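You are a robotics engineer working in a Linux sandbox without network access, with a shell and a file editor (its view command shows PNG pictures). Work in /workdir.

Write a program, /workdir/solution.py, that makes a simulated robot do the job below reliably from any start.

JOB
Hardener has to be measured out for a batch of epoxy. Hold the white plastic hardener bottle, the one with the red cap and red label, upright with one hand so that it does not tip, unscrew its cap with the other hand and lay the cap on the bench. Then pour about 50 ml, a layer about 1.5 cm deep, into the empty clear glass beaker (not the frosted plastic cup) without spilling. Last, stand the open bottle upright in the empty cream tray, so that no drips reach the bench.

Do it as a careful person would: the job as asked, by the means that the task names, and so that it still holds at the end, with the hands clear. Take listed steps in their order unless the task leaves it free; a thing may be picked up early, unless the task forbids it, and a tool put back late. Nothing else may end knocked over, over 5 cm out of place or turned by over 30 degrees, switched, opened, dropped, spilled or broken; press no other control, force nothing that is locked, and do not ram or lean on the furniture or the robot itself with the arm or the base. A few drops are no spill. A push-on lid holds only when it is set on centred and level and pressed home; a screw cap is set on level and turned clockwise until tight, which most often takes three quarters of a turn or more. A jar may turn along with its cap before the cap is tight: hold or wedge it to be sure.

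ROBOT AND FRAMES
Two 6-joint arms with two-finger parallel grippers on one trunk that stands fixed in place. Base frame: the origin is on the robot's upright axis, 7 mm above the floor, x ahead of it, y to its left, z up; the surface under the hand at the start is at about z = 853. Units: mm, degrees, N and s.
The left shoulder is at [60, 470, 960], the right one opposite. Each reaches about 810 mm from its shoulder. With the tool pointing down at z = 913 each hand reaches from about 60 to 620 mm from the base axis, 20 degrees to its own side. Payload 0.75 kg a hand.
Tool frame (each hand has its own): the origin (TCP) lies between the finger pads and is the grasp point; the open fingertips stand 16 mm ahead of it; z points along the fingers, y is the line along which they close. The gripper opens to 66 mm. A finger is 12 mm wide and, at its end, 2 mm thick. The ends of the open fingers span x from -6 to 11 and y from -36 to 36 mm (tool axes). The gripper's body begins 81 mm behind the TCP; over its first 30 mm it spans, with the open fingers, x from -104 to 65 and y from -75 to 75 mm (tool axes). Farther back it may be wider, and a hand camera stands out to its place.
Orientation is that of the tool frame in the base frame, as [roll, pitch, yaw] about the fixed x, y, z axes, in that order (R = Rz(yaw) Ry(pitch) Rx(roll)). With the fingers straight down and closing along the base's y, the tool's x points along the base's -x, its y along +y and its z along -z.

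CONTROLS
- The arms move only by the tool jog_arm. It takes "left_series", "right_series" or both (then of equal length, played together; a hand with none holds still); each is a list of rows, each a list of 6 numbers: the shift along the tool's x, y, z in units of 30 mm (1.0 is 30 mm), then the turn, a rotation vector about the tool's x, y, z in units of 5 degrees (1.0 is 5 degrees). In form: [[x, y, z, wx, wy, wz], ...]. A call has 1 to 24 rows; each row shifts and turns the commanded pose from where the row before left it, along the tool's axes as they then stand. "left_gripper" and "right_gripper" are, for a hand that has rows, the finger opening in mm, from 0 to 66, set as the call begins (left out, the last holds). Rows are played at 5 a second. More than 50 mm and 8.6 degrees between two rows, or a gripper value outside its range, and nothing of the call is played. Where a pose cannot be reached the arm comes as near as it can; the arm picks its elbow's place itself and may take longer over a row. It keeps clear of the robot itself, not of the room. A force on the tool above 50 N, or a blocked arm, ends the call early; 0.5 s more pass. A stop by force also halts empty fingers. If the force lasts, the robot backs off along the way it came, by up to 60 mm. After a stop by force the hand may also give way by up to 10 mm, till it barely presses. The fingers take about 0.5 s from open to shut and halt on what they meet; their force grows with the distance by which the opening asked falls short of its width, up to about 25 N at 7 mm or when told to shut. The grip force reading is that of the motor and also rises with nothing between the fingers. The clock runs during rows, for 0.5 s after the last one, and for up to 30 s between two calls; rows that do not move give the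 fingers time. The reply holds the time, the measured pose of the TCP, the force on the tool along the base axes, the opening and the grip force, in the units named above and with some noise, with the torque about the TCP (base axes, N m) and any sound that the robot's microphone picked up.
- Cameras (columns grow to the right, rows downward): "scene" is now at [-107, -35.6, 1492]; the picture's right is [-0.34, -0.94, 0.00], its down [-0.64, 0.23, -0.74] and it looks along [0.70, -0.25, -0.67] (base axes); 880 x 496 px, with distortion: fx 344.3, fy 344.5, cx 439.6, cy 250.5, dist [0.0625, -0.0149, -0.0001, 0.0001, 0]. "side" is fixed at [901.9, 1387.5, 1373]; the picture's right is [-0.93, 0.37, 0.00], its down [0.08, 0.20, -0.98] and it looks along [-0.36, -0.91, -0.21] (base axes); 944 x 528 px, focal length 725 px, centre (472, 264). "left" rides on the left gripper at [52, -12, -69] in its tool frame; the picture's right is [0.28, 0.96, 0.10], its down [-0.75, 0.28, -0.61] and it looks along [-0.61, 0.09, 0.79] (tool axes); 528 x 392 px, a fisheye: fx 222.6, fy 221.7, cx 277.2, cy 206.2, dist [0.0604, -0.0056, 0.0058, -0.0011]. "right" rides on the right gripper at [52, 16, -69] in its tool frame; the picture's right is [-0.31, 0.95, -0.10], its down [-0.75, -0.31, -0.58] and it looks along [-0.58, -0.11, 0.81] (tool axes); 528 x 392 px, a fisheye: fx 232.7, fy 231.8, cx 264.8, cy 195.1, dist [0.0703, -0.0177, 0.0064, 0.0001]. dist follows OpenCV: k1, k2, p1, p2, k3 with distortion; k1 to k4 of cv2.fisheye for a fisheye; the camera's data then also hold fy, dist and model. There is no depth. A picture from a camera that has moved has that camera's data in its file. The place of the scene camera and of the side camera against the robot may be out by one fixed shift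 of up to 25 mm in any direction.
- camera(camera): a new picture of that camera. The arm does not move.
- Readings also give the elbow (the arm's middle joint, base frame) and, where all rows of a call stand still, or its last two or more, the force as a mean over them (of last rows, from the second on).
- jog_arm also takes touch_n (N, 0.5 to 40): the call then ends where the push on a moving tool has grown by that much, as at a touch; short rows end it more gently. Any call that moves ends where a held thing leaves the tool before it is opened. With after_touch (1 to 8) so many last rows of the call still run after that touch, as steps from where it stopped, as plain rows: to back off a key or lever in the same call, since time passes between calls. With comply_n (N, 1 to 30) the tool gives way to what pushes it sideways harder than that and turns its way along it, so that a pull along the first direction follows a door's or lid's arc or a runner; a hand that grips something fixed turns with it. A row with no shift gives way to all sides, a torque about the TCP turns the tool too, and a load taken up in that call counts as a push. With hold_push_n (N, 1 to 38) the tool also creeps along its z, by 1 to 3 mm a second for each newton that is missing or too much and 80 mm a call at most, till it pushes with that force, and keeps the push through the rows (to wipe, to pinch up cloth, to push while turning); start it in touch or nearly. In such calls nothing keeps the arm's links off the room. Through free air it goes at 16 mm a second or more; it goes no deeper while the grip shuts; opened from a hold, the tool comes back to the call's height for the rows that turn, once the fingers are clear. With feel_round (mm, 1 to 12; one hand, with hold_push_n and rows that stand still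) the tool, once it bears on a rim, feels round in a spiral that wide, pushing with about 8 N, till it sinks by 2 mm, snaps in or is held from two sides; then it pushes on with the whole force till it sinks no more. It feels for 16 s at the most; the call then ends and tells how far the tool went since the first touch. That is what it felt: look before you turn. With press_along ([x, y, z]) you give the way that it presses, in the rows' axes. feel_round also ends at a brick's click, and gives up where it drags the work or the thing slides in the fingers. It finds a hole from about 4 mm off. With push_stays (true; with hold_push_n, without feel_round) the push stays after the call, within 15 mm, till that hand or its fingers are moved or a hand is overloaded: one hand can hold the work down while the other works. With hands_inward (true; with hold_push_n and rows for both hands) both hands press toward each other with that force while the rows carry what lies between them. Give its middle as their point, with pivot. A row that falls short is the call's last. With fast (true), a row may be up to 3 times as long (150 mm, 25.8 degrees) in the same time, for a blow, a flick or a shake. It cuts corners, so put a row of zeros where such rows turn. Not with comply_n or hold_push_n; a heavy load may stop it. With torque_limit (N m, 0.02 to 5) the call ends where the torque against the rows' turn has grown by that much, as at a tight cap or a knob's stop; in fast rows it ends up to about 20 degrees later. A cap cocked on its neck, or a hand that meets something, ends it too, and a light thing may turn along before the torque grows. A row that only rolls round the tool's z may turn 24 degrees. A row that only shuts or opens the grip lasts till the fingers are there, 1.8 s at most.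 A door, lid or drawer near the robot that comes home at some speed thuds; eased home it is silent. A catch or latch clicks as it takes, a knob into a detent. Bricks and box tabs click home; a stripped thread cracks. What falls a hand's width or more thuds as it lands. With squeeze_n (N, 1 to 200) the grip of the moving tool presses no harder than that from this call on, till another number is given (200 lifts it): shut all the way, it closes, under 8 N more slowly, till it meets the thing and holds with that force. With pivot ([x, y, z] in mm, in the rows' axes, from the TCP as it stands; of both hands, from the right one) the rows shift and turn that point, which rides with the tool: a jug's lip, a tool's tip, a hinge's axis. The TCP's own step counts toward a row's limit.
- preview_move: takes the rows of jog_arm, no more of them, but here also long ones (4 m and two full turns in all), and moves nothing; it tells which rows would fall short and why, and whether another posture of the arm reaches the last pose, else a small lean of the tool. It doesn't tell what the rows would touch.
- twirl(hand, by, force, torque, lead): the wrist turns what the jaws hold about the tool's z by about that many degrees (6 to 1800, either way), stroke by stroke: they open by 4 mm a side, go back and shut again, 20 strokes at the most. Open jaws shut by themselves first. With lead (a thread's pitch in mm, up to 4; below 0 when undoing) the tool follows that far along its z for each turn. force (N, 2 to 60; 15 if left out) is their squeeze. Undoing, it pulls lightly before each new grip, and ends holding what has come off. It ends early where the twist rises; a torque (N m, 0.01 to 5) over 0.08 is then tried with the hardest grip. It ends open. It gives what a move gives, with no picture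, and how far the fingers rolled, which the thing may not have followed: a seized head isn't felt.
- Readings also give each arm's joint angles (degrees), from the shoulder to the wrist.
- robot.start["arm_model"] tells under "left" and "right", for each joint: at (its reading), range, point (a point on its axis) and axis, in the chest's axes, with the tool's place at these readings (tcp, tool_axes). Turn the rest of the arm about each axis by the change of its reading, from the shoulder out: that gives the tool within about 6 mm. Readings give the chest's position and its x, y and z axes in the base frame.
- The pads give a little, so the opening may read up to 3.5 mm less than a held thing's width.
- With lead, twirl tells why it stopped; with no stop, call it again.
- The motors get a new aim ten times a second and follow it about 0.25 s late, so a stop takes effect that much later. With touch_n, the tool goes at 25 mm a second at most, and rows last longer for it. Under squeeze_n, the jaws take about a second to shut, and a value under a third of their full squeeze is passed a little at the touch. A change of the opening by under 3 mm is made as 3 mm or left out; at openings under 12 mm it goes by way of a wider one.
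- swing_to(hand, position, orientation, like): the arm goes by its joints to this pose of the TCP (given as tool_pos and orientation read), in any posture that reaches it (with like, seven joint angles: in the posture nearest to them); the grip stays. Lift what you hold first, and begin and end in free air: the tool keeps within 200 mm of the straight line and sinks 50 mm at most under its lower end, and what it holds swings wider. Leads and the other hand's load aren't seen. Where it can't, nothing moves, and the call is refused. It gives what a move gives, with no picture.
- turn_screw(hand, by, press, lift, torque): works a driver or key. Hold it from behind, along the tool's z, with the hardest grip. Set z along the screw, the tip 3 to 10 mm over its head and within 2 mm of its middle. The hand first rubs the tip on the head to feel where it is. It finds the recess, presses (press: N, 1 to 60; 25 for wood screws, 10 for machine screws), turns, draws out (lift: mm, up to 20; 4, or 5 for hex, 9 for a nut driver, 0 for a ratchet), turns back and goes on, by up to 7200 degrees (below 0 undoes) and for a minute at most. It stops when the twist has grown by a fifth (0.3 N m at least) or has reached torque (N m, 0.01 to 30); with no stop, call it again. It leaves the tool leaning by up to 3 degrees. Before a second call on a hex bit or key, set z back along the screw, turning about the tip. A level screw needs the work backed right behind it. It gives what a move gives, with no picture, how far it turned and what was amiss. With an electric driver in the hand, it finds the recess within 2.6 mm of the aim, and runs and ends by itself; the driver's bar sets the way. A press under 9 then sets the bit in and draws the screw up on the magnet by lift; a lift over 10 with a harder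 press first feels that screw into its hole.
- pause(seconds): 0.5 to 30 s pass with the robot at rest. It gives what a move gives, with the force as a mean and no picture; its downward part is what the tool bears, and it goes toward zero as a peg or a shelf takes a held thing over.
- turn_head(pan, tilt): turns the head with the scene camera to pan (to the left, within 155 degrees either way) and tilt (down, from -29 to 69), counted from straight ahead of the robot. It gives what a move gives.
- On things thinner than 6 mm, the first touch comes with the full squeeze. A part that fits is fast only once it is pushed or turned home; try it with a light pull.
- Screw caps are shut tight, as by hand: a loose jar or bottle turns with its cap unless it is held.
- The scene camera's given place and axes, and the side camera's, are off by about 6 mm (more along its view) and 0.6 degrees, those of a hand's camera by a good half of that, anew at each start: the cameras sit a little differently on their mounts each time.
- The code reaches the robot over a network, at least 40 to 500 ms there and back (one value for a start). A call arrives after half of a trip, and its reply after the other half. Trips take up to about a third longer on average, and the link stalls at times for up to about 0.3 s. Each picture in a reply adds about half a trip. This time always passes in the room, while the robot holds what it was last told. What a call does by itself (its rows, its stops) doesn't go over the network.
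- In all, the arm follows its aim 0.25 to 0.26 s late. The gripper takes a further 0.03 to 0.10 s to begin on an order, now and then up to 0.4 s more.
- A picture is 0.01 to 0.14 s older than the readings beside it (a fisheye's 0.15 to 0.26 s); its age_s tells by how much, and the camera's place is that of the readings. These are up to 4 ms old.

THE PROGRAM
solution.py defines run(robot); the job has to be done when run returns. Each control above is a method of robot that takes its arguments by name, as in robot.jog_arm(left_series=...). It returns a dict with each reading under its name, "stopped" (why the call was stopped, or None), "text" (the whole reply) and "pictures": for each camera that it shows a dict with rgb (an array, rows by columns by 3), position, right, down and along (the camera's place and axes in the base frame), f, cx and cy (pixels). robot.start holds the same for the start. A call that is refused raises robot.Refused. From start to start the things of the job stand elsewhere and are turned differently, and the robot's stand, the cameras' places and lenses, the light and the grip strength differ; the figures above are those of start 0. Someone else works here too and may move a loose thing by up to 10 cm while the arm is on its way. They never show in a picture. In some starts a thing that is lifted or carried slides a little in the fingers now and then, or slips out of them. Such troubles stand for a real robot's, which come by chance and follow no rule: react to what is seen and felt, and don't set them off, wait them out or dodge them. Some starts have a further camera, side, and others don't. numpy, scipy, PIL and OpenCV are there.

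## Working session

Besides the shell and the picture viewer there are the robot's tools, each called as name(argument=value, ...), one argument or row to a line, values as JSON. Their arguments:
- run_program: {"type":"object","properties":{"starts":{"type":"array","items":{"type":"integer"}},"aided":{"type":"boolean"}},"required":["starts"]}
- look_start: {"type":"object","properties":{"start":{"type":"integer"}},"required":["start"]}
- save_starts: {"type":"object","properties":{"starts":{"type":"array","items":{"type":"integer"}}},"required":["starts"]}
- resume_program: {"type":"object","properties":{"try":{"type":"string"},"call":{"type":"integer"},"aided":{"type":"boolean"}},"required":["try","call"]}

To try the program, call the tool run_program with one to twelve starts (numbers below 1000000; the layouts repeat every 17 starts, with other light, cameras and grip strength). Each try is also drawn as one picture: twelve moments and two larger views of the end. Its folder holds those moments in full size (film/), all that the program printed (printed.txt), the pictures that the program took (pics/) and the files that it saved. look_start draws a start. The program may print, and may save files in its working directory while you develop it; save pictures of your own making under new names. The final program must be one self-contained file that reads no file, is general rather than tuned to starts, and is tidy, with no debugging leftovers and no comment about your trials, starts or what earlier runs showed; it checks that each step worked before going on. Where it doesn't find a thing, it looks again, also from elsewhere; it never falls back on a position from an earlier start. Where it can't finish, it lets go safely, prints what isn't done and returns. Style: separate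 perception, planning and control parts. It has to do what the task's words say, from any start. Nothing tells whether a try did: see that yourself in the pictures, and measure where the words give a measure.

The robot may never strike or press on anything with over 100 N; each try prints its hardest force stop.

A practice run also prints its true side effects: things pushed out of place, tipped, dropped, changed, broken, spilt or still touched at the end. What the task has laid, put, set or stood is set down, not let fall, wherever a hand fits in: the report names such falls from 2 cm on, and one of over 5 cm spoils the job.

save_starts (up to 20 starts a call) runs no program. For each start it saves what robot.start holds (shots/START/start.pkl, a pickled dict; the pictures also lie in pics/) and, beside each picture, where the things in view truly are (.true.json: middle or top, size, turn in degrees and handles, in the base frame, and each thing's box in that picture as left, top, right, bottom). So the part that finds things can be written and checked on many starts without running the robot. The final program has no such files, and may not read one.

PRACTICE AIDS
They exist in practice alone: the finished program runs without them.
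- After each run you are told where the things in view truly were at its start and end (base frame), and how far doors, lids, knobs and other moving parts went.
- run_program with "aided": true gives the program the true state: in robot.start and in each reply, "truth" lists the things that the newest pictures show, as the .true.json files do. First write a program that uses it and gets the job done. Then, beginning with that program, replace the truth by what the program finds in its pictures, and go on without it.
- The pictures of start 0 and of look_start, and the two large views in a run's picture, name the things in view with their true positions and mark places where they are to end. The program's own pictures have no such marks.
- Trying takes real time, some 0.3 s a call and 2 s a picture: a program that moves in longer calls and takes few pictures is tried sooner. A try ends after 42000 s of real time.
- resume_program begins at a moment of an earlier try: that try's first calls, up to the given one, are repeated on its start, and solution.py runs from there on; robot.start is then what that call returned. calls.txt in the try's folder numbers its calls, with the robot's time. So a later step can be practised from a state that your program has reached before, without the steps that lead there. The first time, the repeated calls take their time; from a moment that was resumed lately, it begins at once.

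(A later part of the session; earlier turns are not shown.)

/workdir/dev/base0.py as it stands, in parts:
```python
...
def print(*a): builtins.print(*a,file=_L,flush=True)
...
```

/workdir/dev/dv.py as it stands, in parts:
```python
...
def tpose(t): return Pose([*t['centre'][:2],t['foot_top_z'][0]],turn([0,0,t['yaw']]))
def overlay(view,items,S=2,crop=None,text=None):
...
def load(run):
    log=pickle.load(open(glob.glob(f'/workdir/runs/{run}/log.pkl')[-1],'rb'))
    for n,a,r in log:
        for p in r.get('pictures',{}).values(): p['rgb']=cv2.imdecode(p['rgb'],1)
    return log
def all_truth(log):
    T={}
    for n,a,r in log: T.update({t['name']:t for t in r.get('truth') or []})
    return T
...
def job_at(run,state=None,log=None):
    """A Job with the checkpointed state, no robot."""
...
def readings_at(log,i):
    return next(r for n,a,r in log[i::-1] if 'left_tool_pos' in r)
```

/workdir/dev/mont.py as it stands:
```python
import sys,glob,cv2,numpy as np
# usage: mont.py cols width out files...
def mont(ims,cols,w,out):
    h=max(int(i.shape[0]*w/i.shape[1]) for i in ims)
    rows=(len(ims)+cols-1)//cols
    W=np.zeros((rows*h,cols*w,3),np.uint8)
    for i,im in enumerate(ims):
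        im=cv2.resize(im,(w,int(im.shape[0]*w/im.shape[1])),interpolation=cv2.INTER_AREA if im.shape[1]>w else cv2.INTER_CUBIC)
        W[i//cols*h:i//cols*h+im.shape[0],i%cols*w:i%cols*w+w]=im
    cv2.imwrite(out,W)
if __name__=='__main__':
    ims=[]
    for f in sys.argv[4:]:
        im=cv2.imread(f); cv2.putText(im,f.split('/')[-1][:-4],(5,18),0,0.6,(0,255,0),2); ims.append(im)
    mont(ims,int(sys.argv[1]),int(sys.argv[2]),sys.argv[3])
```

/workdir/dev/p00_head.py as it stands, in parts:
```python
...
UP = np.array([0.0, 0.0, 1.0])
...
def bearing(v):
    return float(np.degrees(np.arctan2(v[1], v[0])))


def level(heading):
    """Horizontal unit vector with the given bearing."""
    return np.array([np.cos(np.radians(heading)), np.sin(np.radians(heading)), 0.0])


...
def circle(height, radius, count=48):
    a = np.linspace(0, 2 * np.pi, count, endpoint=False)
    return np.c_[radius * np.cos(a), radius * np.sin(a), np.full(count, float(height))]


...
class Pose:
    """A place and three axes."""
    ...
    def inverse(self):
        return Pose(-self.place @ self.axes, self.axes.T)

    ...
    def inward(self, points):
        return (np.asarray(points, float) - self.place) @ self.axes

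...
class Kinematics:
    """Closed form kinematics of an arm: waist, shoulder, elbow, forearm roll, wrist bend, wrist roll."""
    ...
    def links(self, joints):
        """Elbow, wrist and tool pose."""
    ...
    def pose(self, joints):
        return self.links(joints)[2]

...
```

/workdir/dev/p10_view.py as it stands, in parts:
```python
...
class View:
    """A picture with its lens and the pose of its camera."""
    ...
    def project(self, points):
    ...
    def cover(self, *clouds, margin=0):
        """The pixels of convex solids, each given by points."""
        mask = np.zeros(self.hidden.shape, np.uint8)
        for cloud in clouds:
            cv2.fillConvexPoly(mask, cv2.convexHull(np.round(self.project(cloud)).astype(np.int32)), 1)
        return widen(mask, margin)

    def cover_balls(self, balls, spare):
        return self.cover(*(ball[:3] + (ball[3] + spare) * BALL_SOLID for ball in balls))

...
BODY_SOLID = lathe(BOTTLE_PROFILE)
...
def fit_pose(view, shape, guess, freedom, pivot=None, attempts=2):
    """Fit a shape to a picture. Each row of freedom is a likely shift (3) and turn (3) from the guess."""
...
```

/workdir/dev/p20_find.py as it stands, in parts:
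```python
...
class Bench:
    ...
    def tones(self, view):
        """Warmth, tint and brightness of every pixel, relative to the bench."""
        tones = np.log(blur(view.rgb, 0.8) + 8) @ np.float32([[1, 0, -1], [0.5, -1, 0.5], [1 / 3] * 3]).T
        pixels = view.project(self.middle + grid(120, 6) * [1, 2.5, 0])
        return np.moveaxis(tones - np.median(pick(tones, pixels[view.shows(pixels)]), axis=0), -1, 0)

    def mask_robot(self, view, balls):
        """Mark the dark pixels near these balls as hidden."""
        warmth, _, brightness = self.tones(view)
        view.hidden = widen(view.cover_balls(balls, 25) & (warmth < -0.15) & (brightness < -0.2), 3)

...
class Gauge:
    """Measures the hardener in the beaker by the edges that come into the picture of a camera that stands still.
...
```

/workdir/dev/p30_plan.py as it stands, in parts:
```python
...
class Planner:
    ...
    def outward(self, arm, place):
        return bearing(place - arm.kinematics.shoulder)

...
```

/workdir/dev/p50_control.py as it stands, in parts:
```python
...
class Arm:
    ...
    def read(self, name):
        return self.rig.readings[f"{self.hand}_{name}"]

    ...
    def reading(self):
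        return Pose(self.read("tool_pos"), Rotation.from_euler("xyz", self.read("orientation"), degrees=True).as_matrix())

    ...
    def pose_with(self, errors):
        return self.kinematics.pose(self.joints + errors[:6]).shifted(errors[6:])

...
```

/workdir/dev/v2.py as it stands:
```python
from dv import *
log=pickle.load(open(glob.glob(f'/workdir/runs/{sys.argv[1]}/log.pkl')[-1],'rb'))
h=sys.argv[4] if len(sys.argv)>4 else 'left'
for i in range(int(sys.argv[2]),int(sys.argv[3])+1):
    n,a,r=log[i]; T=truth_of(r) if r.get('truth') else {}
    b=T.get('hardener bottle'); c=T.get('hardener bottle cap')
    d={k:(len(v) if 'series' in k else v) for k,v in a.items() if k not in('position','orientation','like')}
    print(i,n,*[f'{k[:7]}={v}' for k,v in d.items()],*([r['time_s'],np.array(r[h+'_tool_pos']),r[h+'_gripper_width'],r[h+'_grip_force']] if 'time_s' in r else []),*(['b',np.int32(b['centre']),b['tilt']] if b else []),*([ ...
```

View /tmp/a.png

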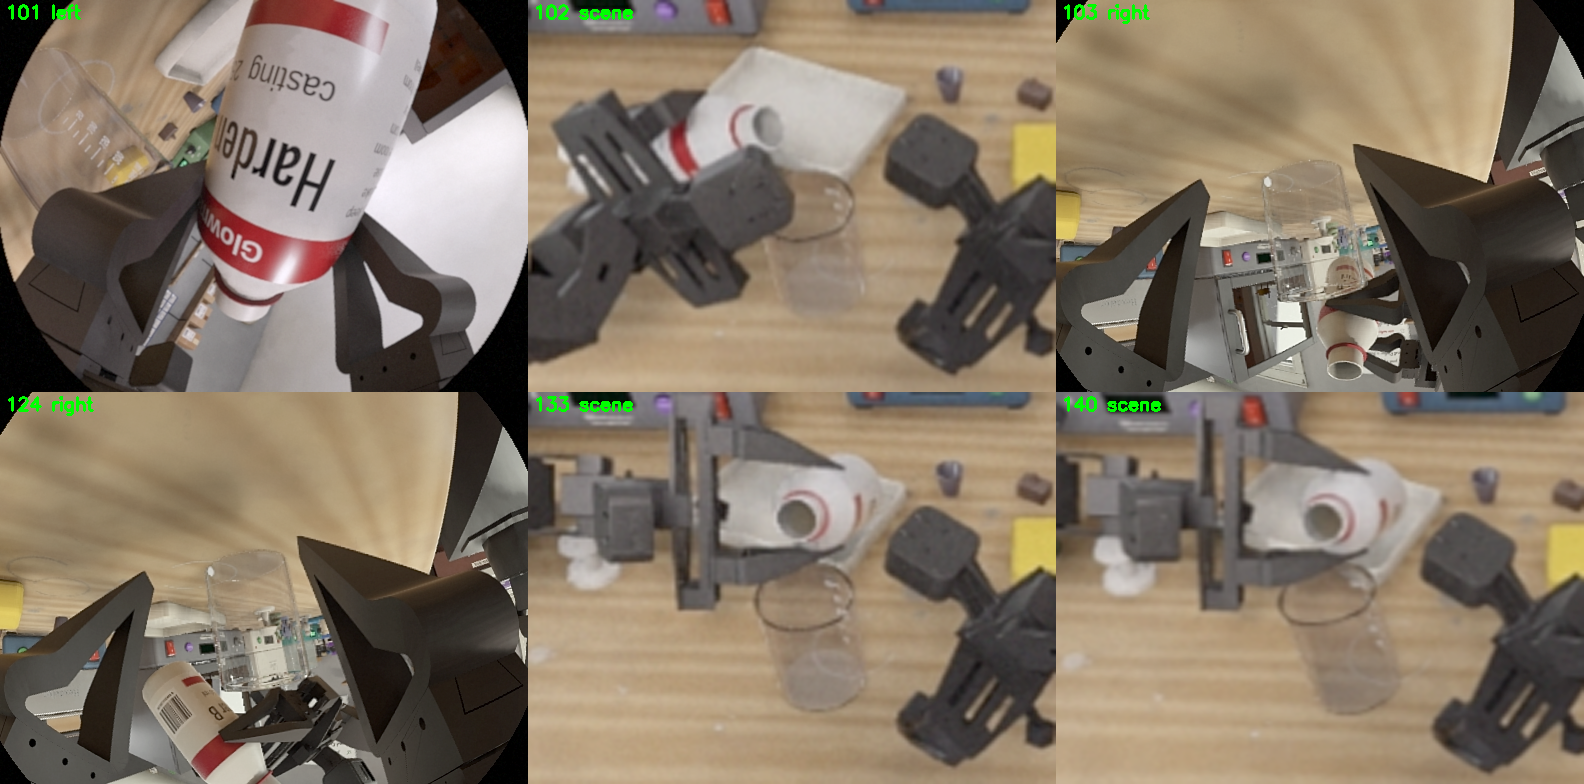

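```bash
cd /workdir/dev; cat > ds.py <<'E'
import sys,glob
for d in sorted(glob.glob(f'/workdir/runs/{sys.argv[1]}/dev.txt')):
    out=[]
    for l in open(d):
        w=l.split()
        if w[:1]==['dose'] and float(w[4])>0: out.append(f'{w[2]}:{float(w[4]):.1f}')
        if w[:1]==['POURED']: out.append(f'[{float(w[1]):.1f}]')
    print(d.split('/')[-2],*out)
E
python3 ds.py '011*' | cut -c1-700; cat > sag.py <<'E'
from dv import *
np.set_printoptions(precision=2)
for d in sorted(glob.glob(f'/workdir/runs/{sys.argv[1]}/dev.txt')):
  for h in ('left','right'):
    A=np.array([[float(x) for x in l.split()[2:]] for l in open(d) if l.startswith('SAG '+h+' 1')])
    q,s,sense,travel,w=A[:,2:8],A[:,8:14],A[:,14:20],A[:,20:26],A[:,26]
    o=[]
    for j in range(6):
        ok=abs(travel[:,j])>1.0
        X=np.c_[np.ones(len(q)),sense[:,j]][ok]; c=np.linalg.lstsq(X,s[ok,j],rcond=None)[0]; o.append(f'{c[0]:5.2f}±{c[1]:.2f}({np.std(s[ok,j]-X@c):.2f})')
    print(d.split('/')[-2][-2:],h[0],*o)
E
python3 sag.py '011*'
```

```text
011_start45 78.3:1.4 78.3:1.4 79.1:1.8 79.1:1.8 79.8:2.0 79.8:2.1 80.6:2.3 80.6:2.3 81.4:2.3 81.4:2.3 82.2:2.3 82.2:2.3 83.0:2.3 83.0:2.3 83.8:2.3 83.8:2.3 84.6:2.8 84.6:2.8 85.3:3.0 85.3:3.0 86.1:3.2 86.1:3.2 86.9:3.2 86.9:5.2 87.8:7.2 87.8:7.5 88.6:7.0 88.6:8.2 89.3:8.8 89.3:9.0 89.9:10.0 89.9:10.0 90.5:11.8 90.5:14.5 [13.2] 84.5:13.0 84.9:12.8 84.9:12.8 85.3:12.8 85.3:12.8 85.7:13.0 85.7:13.0 86.1:13.0 86.1:13.0 86.4:12.8 86.4:13.0 86.9:13.0 86.9:13.0 87.3:13.0 87.3:13.2 87.7:13.2 87.7:13.2 88.1:13.5 88.1:13.5 88.5:13.5 88.5:13.5 88.9:13.8 88.9:14.0 89.3:14.0 89.3:14.0 89.8:14.0 89.8:14.0 90.2:15.2 [12.2] 84.2:12.2 84.6:12.2 84.6:12.5 85.0:12.5 85.0:12.5 85.4:12.5 85.4:12.5 85.9:12.5 85.9
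011_start46
011_start47 85.6:0.6 85.6:6.8 85.6:7.8 86.3:8.5 86.3:8.5 87.0:8.8 87.0:8.8 87.6:9.5 87.6:11.0 87.6:10.5 88.1:10.8 88.1:11.0 88.5:11.0 88.5:11.0 88.9:12.5 88.9:15.0 [15.0]
011_start48 85.6:1.5 85.6:2.0 86.4:2.7 86.4:3.2 87.2:3.8 87.2:6.2 87.2:7.5 88.0:8.2 88.0:9.8 88.0:10.0 88.5:10.8 88.5:11.5 88.9:11.0 88.9:11.0 89.4:12.0 89.4:14.0 [14.2]
011_start49 87.1:0.8 87.1:1.3 87.9:1.5 87.9:5.2 87.9:5.8 88.8:6.8 88.8:8.5 88.8:8.8 89.4:8.8 89.4:9.8 90.0:10.0 90.0:12.8 90.0:13.8 90.0:12.8 90.5:13.0 90.5:13.2 91.0:13.2 91.0:13.2 91.4:14.8 [15.0]
011_start50 85.6:1.1 85.6:5.5 85.6:5.5 86.4:5.2 86.4:7.0 87.2:8.0 87.2:10.2 87.2:12.2 87.2:13.5 87.2:14.0 [14.5]
011_start51 [0.0] [0.0] [0.0]
011_start52 81.2:0.9 81.2:1.0 82.0:1.5 82.0:1.6 82.8:2.3 82.8:7.2 82.8:9.0 83.4:10.2 83.4:10.2 83.8:10.5 83.8:10.5 84.3:9.8 84.3:9.5 84.8:10.2 84.8:14.2 [13.0] 78.8:13.0 79.2:13.0 79.2:13.0 79.6:13.0 79.6:13.0 80.0:13.0 80.0:13.0 80.4:13.0 80.4:13.0 80.8:13.0 80.8:13.0 81.2:13.0 81.2:13.0 81.5:13.0 81.5:13.0 81.9:13.0 81.9:13.0 82.3:13.0 82.3:13.0 82.7:13.0 82.7:13.0 83.1:13.0 83.1:13.0 83.5:13.0 83.5:13.0 83.9:13.0 83.9:13.0 84.3:13.0 84.3:13.0 84.7:13.0 84.7:13.0 85.1:13.2 85.1:14.0 [14.0]
45 l  0.01±0.12(0.07) -1.62±1.22(0.28) -0.59±0.42(0.25) -0.29±0.01(0.46) -0.14±0.34(0.16)  0.23±0.18(0.31)
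45 r -0.08±0.22(0.00) -1.27±0.97(0.21) -0.44±0.53(0.28) -0.28±0.41(0.00)  0.06±0.18(0.20)  0.06±0.42(0.14)
46 l  0.19±0.19(0.00) -0.11±-0.11(0.18) -0.50±0.34(0.12) -0.17±-0.17(0.23) -0.16±0.39(0.12)  0.42±-0.19(0.41)
46 r -0.01±0.11(0.00) -1.14±0.94(0.33) -0.45±0.55(0.29)  0.08±0.09(0.00) -0.04±0.24(0.29) -0.18±0.18(0.00)
47 l  0.05±0.05(0.04) -1.32±1.11(0.30) -0.61±0.50(0.23)  0.17±0.32(0.63) -0.18±0.20(0.26) -0.14±0.42(0.52)
47 r -0.04±0.04(0.02) -0.97±0.86(0.23) -0.46±0.53(0.27)  0.06±-0.06(0.00) -0.04±0.18(0.22) -0.05±-0.01(0.07)
48 l  0.10±0.12(0.05) -1.68±1.19(0.32) -0.40±0.44(0.23)  0.08±0.20(0.64) -0.28±0.26(0.16) -0.16±0.19(0.60)
48 r -0.11±0.11(0.00) -1.24±0.88(0.23) -0.17±0.30(0.32) -0.24±-0.14(0.00)  0.01±0.24(0.28) -0.32±-0.31(0.54)
49 l  0.09±0.09(0.08) -1.39±1.08(0.27) -0.53±0.44(0.11) -0.28±0.22(0.31) -0.06±0.18(0.15)  0.06±0.17(0.28)
49 r -0.15±0.15(0.10) -1.23±1.10(0.32) -0.53±0.63(0.17)  0.17±0.17(0.00)  0.03±0.31(0.18) -0.11±0.11(0.11)
50 l -0.03±0.18(0.06) -1.38±1.27(0.53) -0.47±0.48(0.13)  0.01±0.07(0.57) -0.25±0.28(0.28)  0.15±0.17(0.42)
50 r -0.03±0.03(0.06) -1.23±1.12(0.25) -0.43±0.58(0.20)  0.00±0.00(nan)  0.08±0.25(0.29) -0.05±0.05(0.00)
51 l  0.35±-0.12(0.13) -0.14±0.73(0.61) -0.71±0.44(0.23)  1.37±0.03(0.67) -0.29±0.30(0.35) -0.69±0.23(0.76)
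51 r  0.07±0.02(0.09) -1.19±0.80(0.24) -0.22±0.23(0.24) -0.14±0.32(0.55)  0.03±0.23(0.29)  0.21±0.31(0.52)
52 l -0.18±0.02(0.11) -1.36±1.04(0.38) -0.39±0.45(0.15)  0.19±0.04(0.68) -0.37±0.22(0.23)  0.08±0.04(0.54)
52 r -0.02±0.02(0.00) -1.17±1.11(0.22) -0.42±0.38(0.35) -0.02±0.02(0.57)  0.07±0.07(0.19)  0.10±0.05(0.50)
numpy/_core/_methods.py:222: RuntimeWarning: Degrees of freedom <= 0 for slice
  ret = _var(a, axis=axis, dtype=dtype, out=out, ddof=ddof,
numpy/_core/_methods.py:180: RuntimeWarning: invalid value encountered in divide
  arrmean = um.true_divide(arrmean, div, out=arrmean,
numpy/_core/_methods.py:214: RuntimeWarning: invalid value encountered in scalar divide
  ret = ret.dtype.type(ret / rcount)
```

```bash
cd /workdir/dev; cat >> dv.py <<'E'
def gauge_seq(run,which=-1):
    d=glob.glob(f'/workdir/runs/{run}')[-1]; log=pickle.load(open(d+'/log.pkl','rb'))
    D=sorted((pickle.load(open(f,'rb')) for f in glob.glob(d+'/gauge*.pkl')),key=lambda D:D['first'])[which]
    idx=[]
    for i in range(D['first'],len(log)):
        n,a,r=log[i]
        if 'right_series' in a or a.get('hand')=='right': break
        if n=='camera' and a['camera']=='right': idx.append(i)
    V=[View(dict(log[i][2]['pictures']['right'],rgb=cv2.imdecode(log[i][2]['pictures']['right']['rgb'],1)),Pose(*D['corr'])) for i in idx]
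    return V,D,[(i,readings_at(log,i)['time_s'],-readings_at(log,i)['left_joint angles'][6]) for i in idx]
def unroll(v,foot,k=6,top=30):
    facing=bearing(v.pose.place-foot); X=np.arange(-42,42,1/k); H=np.arange(top,-8,-1/k)
    P=foot+X[:,None]*level(facing+90)+np.sqrt(np.clip(32.5**2-X**2,0,None))[:,None]*level(facing)+H[:,None,None]*UP
    im=cv2.remap(v.rgb,v.project(P).astype(np.float32),None,cv2.INTER_CUBIC); im=np.clip((im/np.median(im)-1)*190+125,0,255).astype(np.uint8)[...,::-1].copy()
    for h in range(-5,top):
        y=int((top-h)*k); cv2.line(im,(42*k,y),(42*k+(12 if h%5==0 else 4),y),(0,255,0) if h else (0,0,255))
    return im
E
cat > g7.py <<'E'
from dv import *
import dv
M=[]; dv.dbg=lambda *a: M.append(a[0].strip()[6:])
V,D,I=gauge_seq(sys.argv[1]); G=Gauge(V[0],D['beaker'],D['depth']); ims=[]; o=[]
sel=eval(sys.argv[2])
for k,(v,i) in enumerate(zip(V,I)):
    M.clear(); d=G.read(v); o.append(f'{k}:{i[2]}={d:.1f}')
    if k in sel:
        im=unroll(v,D['beaker'],4,40); cv2.putText(im,f'{k} {d:.1f} '+(M[1] if len(M)>1 else '').replace('shift','').replace('bottom','b'),(2,12),0,0.45,(0,255,0),1); ims.append(im)
print(*o); mont(ims,5,336,'/tmp/a.png')
E
python3 g7.py 011_start45 "[0,5,7,9,16,22,26,28,29,30,31,33,35,37,39,40,41,42,60,68,70,71,72,73,74]"; grep "dose" ../runs/011_start47/dev.txt | tail -18 | awk '{printf "%s %s %s %s | ",$2,$3,$4,$5}'
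```

```text
0:-30.4=0.0 1:-11.0=0.0 2:-6.9=0.0 3:-3.0=0.0 4:-0.1=0.0 5:2.4=0.0 6:4.1=0.0 7:4.7=0.0 8:6.7=1.3 9:6.8=1.4 10:7.4=1.8 11:7.5=1.8 12:8.1=2.0 13:8.1=2.1 14:9.2=2.3 15:9.3=2.3 16:9.4=2.3 17:9.4=2.3 18:10.7=2.3 19:10.8=2.3 20:11.0=2.3 21:11.0=2.3 22:11.7=2.3 23:12.0=2.3 24:12.9=2.8 25:13.0=2.8 26:14.0=3.0 27:14.1=3.0 28:14.2=3.2 29:14.2=3.2 30:15.1=3.2 31:15.1=5.2 32:16.4=7.2 33:16.4=7.5 34:16.8=7.0 35:16.8=8.2 36:17.3=8.8 37:17.3=9.0 38:17.8=10.0 39:17.9=10.0 40:18.7=11.8 41:18.8=14.5 42:14.0=13.2 43:14.0=13.0 44:13.9=12.8 45:14.0=12.8 46:14.0=12.8 47:14.0=12.8 48:14.4=13.0 49:14.4=13.0 50:14.8=13.0 51:14.8=13.0 52:15.1=12.8 53:15.1=13.0 54:15.3=13.0 55:15.4=13.0 56:15.5=13.0 57:15.7=13.2 58:15.9=13.2 59:16.1=13.2 60:16.7=13.5 61:16.7=13.5 62:16.7=13.5 63:16.7=13.5 64:17.5=13.8 65:17.6=14.0 66:17.6=14.0 67:17.6=14.0 68:17.6=14.0 69:17.7=14.0 70:18.7=15.2 71:14.1=12.2 72:14.1=12.2 73:14.1=12.2 74:14.1=12.5 75:14.1=12.5 76:14.1=12.5 77:14.8=12.5 78:14.8=12.5 79:14.8=12.5 80:14.8=12.5 81:14.8=12.5 82:14.8=12.5 83:14.8=12.5 84:14.8=12.5 85:16.0=12.8 86:16.0=12.8 87:16.1=12.8 88:16.1=12.8 89:16.1=13.0 90:16.1=13.0 91:16.4=13.0 92:16.4=13.0 93:16.8=13.2 94:16.9=13.5 95:17.4=13.2 96:17.5=13.5 97:18.1=14.0 98:13.3=12.8
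260.1 82.7 68.67 0.0 | 262.4 84.1 70.06 0.0 | 264.8 85.6 71.5 0.6 | 266.7 85.6 71.5 6.75 | 268.5 85.6 71.5 7.75 | 270.1 86.3 72.67 8.5 | 271.9 86.3 72.63 8.5 | 273.4 87.0 72.63 8.75 | 275.2 87.0 72.63 8.75 | 276.7 87.6 72.97 9.5 | 278.6 87.6 72.95 11.0 | 280.3 87.6 72.95 10.5 | 281.8 88.1 74.04 10.75 | 283.6 88.1 74.04 11.0 | 285.1 88.5 74.04 11.0 | 286.9 88.5 74.04 11.0 | 288.5 88.9 75.53 12.5 | 290.3 88.9 75.47 15.0 | 
```

View /tmp/a.png

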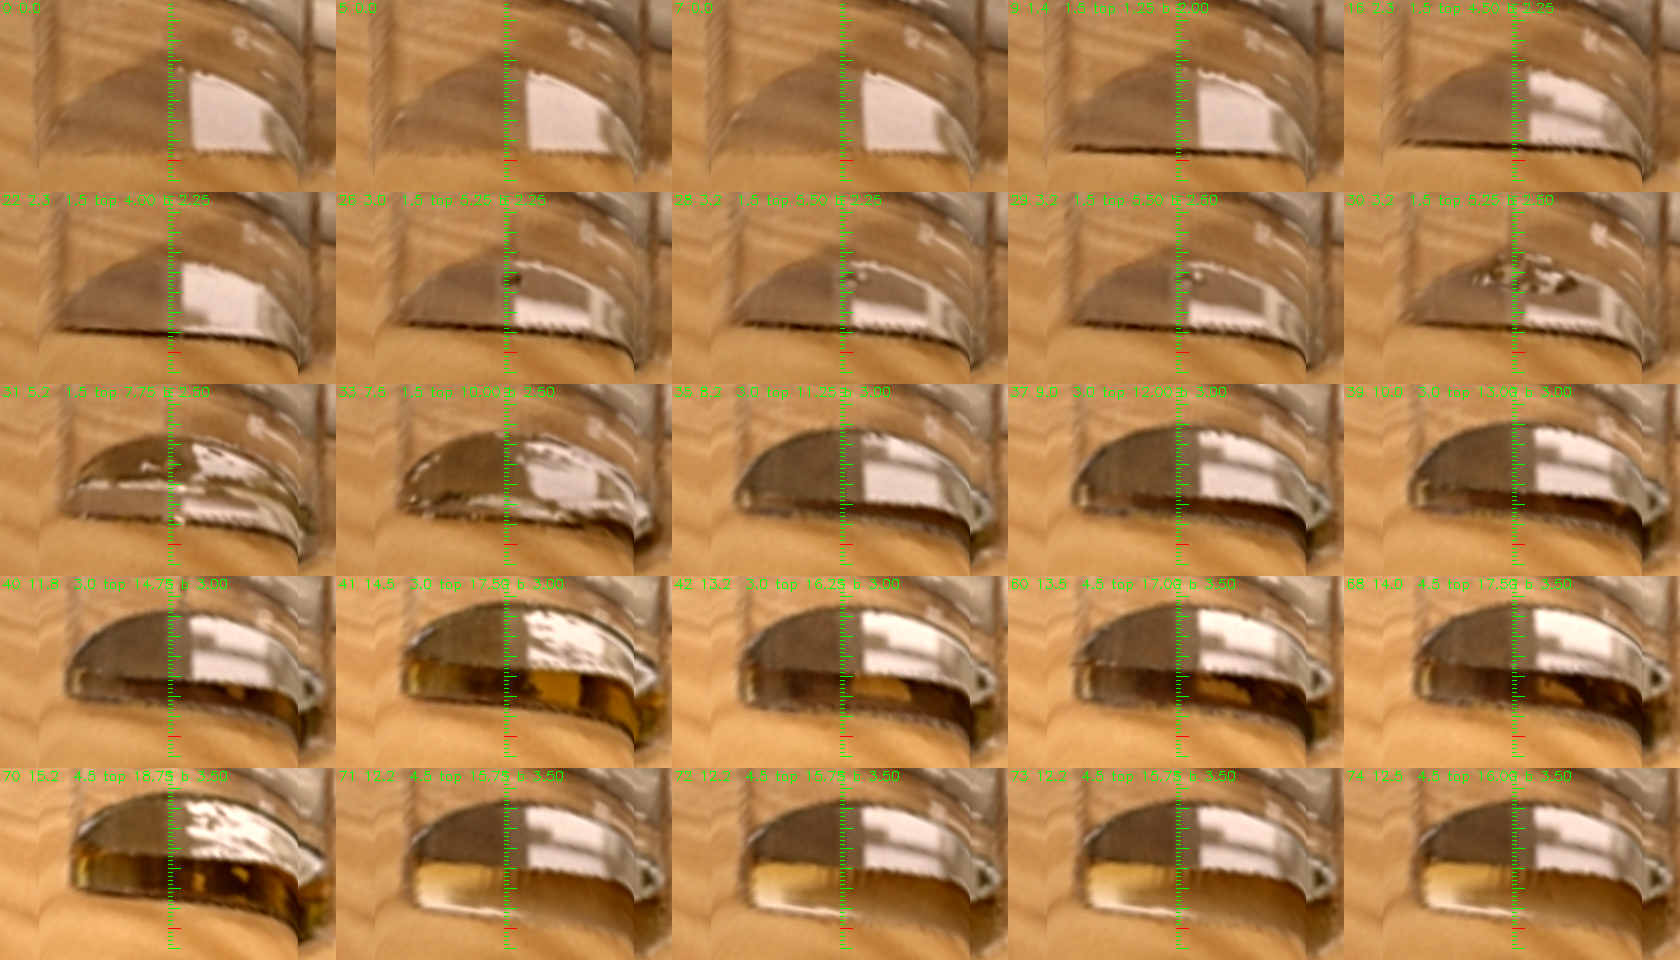

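```bash
cd /workdir/dev; cat > sag2.py <<'E'
from dv import *
np.set_printoptions(precision=2)
st=pickle.load(open('/workdir/shots/13/start.pkl','rb')); K={h:Kinematics(st,h) for h in ('left','right')}
R=[]
for n,d in enumerate(sorted(glob.glob(f'/workdir/runs/{sys.argv[1]}/dev.txt'))):
  for m,h in enumerate(('left','right')):
    for l in open(d):
        if l.startswith('SAG '+h+' 1'):
            a=np.array([float(x) for x in l.split()[2:]]); e,w,t=K[h].links(a[2:8]); o=level(a[2]); s=K[h].shoulder
            R.append(np.r_[a,(e-s)@o,(w-e)@o,(t.place-w)@o,2*n+m])
A=np.array(R); q,s,sense,travel,w=A[:,2:8],A[:,8:14],A[:,14:20],A[:,20:26],A[:,26]; r=A[:,27:30]/300; load=(w>50)&(w<58)
im=np.full((800,1500,3),255,np.uint8)
for j,g in ((1,(1.6*r[:,0]+r[:,1]+0.4*r[:,2]+0.15*load*r.sum(1))/3.5),(2,(r[:,1]+0.4*r[:,2]+0.15*load*r[:,1:].sum(1))/2),(4,(r[:,2]+.1)/.9)):
    x0={1:0,2:500,4:1000}[j]
    for y in range(-4,2): cv2.line(im,(x0,200-150*y),(x0+480,200-150*y),(200,200,200) if y else (0,0,0))
    for i in range(len(A)):
        c=((0,0,255) if sense[i,j]>0 else (255,0,0)) if abs(travel[i,j])>1 else ((120,200,255) if sense[i,j]>0 else (255,220,120))
        cv2.circle(im,(int(x0+480*g[i]),int(200-150*s[i,j])),3,c,-1)
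    for sg in (-1,1):
        ok=(travel[:,j]*sg>1); X=np.c_[np.ones(len(A)),r,load*r.sum(1)][ok]; c=np.linalg.lstsq(X,s[ok,j],rcond=None)[0]; e=s[ok,j]-X@c
        print(j,sg,ok.sum(),c,s[ok,j].std().round(2),e.std().round(2),np.array([e[A[ok,-1]==k].mean() for k in np.unique(A[ok,-1])]))
cv2.imwrite('/tmp/a.png',im)
E
python3 sag2.py '011*'
```

```text
1 -1 77 [ 0.83 -1.63 -2.47 -0.22 -0.25] 0.63 0.3 [-0.06 -0.02  0.09  0.06 -0.09 -0.35  0.05  0.03 -0.1  -0.13 -0.15  0.71  0.04 -0.01 -0.18]
1 1 118 [ 1.38 -0.59 -1.34 -0.09 -0.16] 0.38 0.3 [ 0.05 -0.09 -0.14  0.08  0.08 -0.09 -0.19 -0.22 -0.05  0.04 -0.13  0.04  0.48 -0.3  -0.11  0.13]
2 -1 87 [ 0.1  -0.05 -0.96 -0.38 -0.01] 0.3 0.29 [ 0.02 -0.09  0.07 -0.09 -0.1  -0.11  0.17  0.41 -0.04 -0.25  0.01 -0.13 -0.23  0.44  0.14  0.08]
2 1 120 [ 0.01  0.1   0.07 -0.32  0.  ] 0.26 0.24 [-0.14  0.03 -0.08  0.01 -0.05  0.04  0.12  0.04 -0.04  0.02  0.08  0.07 -0.18 -0.04  0.11 -0.08]
4 -1 125 [-0.59  0.16  0.35 -0.3  -0.06] 0.31 0.27 [-0.04  0.08 -0.1  -0.09  0.09  0.05 -0.02 -0.04  0.16 -0.08  0.04  0.02 -0.13  0.04 -0.07  0.23]
4 1 86 [ 0.8   0.1  -0.53 -0.55 -0.07] 0.27 0.23 [ 0.19  0.02  0.11 -0.07  0.02 -0.04 -0.04 -0.01  0.05  0.08 -0.    0.07 -0.1   0.05 -0.19 -0.04]
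```

View /tmp/a.png

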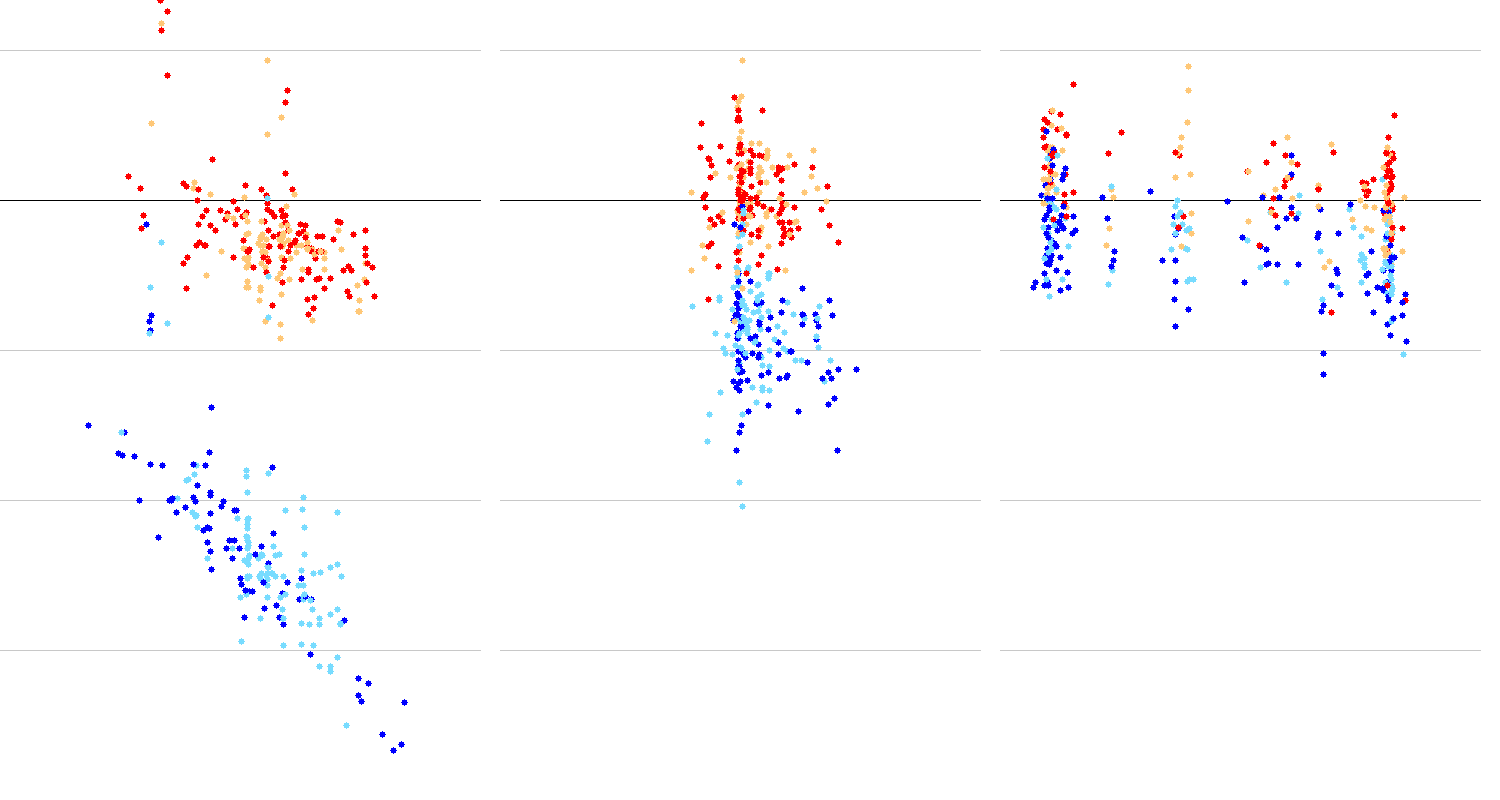

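```bash
cd /workdir/dev; cat > mv.py <<'E'
from dv import *
for d in sorted(glob.glob(f'/workdir/runs/{sys.argv[1]}/log.pkl')):
    log=pickle.load(open(d,'rb')); last={}
    for i,(n,a,r) in enumerate(log):
        for t in r.get('truth') or []:
            if 'bottle' in t['name'] and min(readings_at(log,k)[h+'_gripper_width'] for h in('left','right') for k in (i,max(0,i-1)))<62: last[t['name']]=(i,t); continue
            if t['name'] in last and np.linalg.norm(np.subtract(t['centre'],last[t['name']][1]['centre']))>(3 if 'cap' not in t['name'] else 1e3):
                j=last[t['name']][0]; print(d.split('/')[-2],t['name'],j,i,n,readings_at(log,i)['time_s'],np.subtract(t['centre'],last[t['name']][1]['centre']),'tilt',t.get('tilt'),'hands',[int(np.linalg.norm(np.subtract(readings_at(log,k)[h+'_tool_pos'],last[t['name']][1]['centre']))) for h in('left','right') for k in (j,i)])
                last[t['name']]=(i,t)
            last[t['name']]=(i,last.get(t['name'],(0,t))[1])
E
python3 mv.py '01[01]*'; python3 v2.py 011_start45 106 116 | cut -c1-110; cat > v4.py <<'E'
from dv import *
ims=[]
for run,i in (('011_start52',104),('011_start47',107),('011_start50',176)):
    J,log=job_at(run,2)
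    while log[i][1].get('camera')!='scene': i+=1
    J.rig.readings=readings_at(log,i); v=View(log[i][2]['pictures']['scene']); B=J.bench
    balls=np.vstack([J.left.balls(),J.right.balls()]); B.mask_robot(v,balls); w,t,b=B.tones(v); m=v.cover_balls(balls*[1,1,1,0.4],0)
    print(np.percentile(w[m],[10,50,90]).round(2).tolist(),np.percentile(b[m],[10,50,90]).round(2).tolist())
    v.rgb[v.hidden]=v.rgb[v.hidden]*0.7+[0,0,70]
    ims.append(overlay(v,[(B.beaker.shape,B.beaker.pose),(B.tray.shape,B.tray.pose)],4,25))
mont(ims,3,528,'/tmp/a.png')
E
python3 v4.py
```

```text
106 jog_arm left_se=8 193.3 [ 473.5  182.7 1019.8] 55.2 30.4 b [ 499  214 1009] 58  
107 camera camera=scene b [ 499  214 1009] 58  
108 camera camera=left b [ 499  214 1009] 58  
109 camera camera=scene b [ 499  214 1009] 58  
110 jog_arm left_se=5 197.7 [ 475.2  179.6 1001.1] 55.2 30.4 b [501 212 991] 58  
111 camera camera=scene b [501 212 991] 58  
112 camera camera=left b [501 212 991] 58  
113 camera camera=scene b [501 212 991] 58  
114 camera camera=right b [501 212 991] 58  
115 camera camera=scene b [501 212 991] 58  
116 jog_arm left_se=1 202.6 [ 474.2  178.4 1000.9] 55.2 31.0 b [499 210 988] 52  
[-0.18, -0.06, 0.33] [-0.86, -0.47, 0.37]
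[-0.09, -0.03, 0.39] [-0.65, -0.24, 0.58]
[-0.37, -0.34, 0.03] [-1.15, -0.74, -0.1]Traceback (most recent call last):
  File "/workdir/dev/mv.py", line 7, in <module>
    if t['name'] in last and np.linalg.norm(np.subtract(t['centre'],last[t['name']][1]['centre']))>(3 if 'cap' not in t['name'] else 1e3):
                                                        ~^^^^^^^^^^
KeyError: 'centre'
```

View /tmp/a.png

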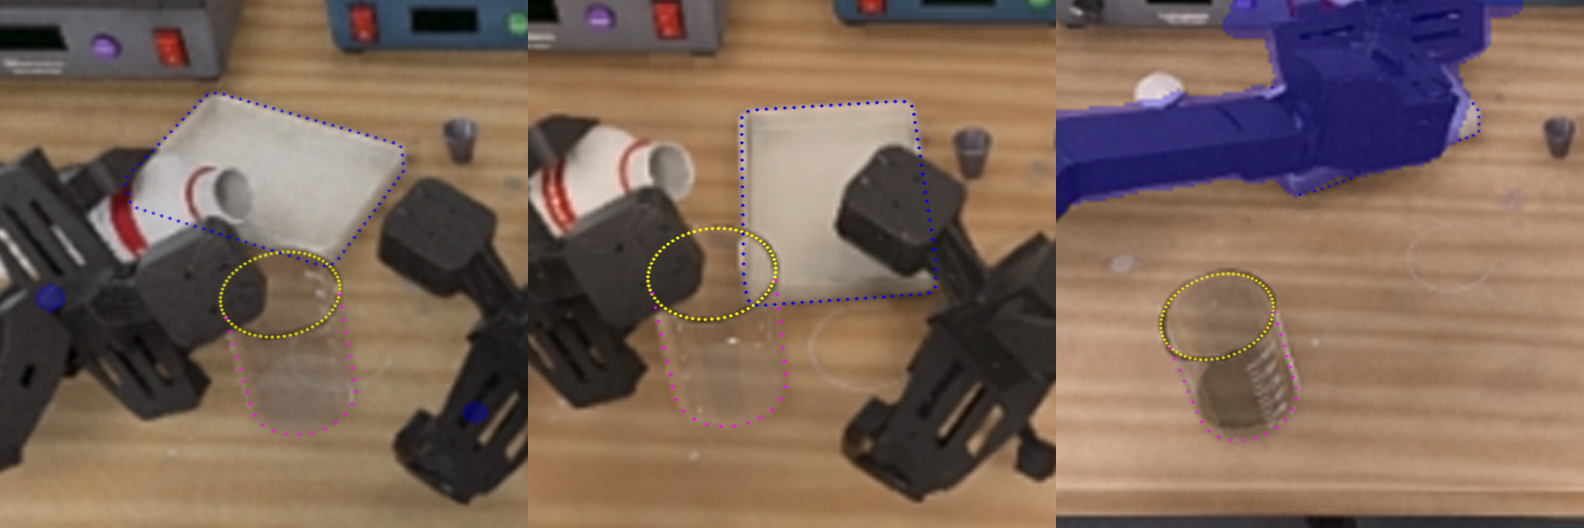

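```bash
cd /workdir/dev; sed -i "s/for t in r.get('truth') or \[\]:/for t in [t for t in r.get('truth') or [] if 'centre' in t]:/" mv.py; python3 mv.py '01[01]*'; cat > v5.py <<'E'
from dv import *
ims=[]
for run in ('010_start38','010_start44','011_start45','011_start47','011_start48','011_start49','011_start50','011_start52'):
    J,log=job_at(run); i=max(i for i,(n,a,r) in enumerate(log) if a.get('camera')=='left')
    J.rig.readings=readings_at(log,i); L=J.left; B=J.bench; tl=L.pose_with(L.errors)
    v=View(log[i][2]['pictures']['left'],tl@L.mount@L.reading.inverse())
    v.hidden=v.cover((tl@J.held).outward(BODY_SOLID),margin=6)
    f=fit_pose(v,tray_outline,B.tray.pose,np.diag([8,8,6,1.5,1.5,1.5]),tl.place,4)
    b=(f.pose.inverse()@tl@J.held).outward(74*UP); T=all_truth(log[:i+3]); tb=tpose(T['finished tray']).inward(T['hardener bottle']['centre'])
    print(run,round(f.support,2),f.steps,b,tb,(B.tray.pose.inverse()@tl@J.held).outward(74*UP))
    ims.append(overlay(v,[(B.tray.shape,f.pose)],2))
mont(ims,4,450,'/tmp/a.png')
E
python3 v5.py
```

```text
011_start45 lab beaker 97 98 jog_arm 179.8 [ 13. -98.   0.] tilt 0 hands [197, 197, 188, 105]
011_start45 lab beaker 183 184 jog_arm 283.7 [3. 0. 1.] tilt 2 hands [90, 90, 110, 110]
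011_start45 lab beaker 211 212 jog_arm 308.7 [3. 0. 1.] tilt 4 hands [89, 90, 112, 112]
011_start45 lab beaker 289 290 jog_arm 379.1 [-1. -3. -2.] tilt 0 hands [89, 86, 114, 114]
011_start52 lab beaker 135 136 jog_arm 263.2 [6. 6. 5.] tilt 10 hands [97, 96, 105, 105]
011_start52 lab beaker 141 142 jog_arm 275.1 [-3. -1.  0.] tilt 9 hands [90, 89, 113, 248]
011_start52 lab beaker 143 144 jog_arm 279.8 [-5. -7. -5.] tilt 0 hands [91, 137, 612, 613]
010_start38 0.0 [0. 0. 0. 0. 0. 0.] [ -2.6   3.1 125.8] [  6.5  -3.2 126. ] [ -2.6   3.1 125.8]
010_start44 0.0 [0. 0. 0. 0. 0. 0.] [  0.1  -1.  128. ] [ -1.   2. 129.] [  0.1  -1.  128. ]
011_start45 0.0 [0. 0. 0. 0. 0. 0.] [  6.9  -2.2 131.8] [ -7.8   3.6 132. ] [  6.9  -2.2 131.8]
011_start47 0.0 [0. 0. 0. 0. 0. 0.] [ -0.4  -1.8 118.7] [  1.3   2.9 117. ] [ -0.4  -1.8 118.7]
011_start48 0.0 [0. 0. 0. 0. 0. 0.] [ 13.9  -1.  133.3] [ 15.1   2.  133. ] [ 13.9  -1.  133.3]
011_start49 0.0 [0. 0. 0. 0. 0. 0.] [ 28.1   2.9 121.2] [-27.7  -6.3 123. ] [ 28.1   2.9 121.2]
011_start50 0.0 [0. 0. 0. 0. 0. 0.] [ -2.4   3.2 132.3] [  8.4  -3.3 137. ] [ -2.4   3.2 132.3]
011_start52 0.0 [0. 0. 0. 0. 0. 0.] [ -2.2  -4.1 124.2] [  6.3   0.6 122. ] [ -2.2  -4.1 124.2]
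```

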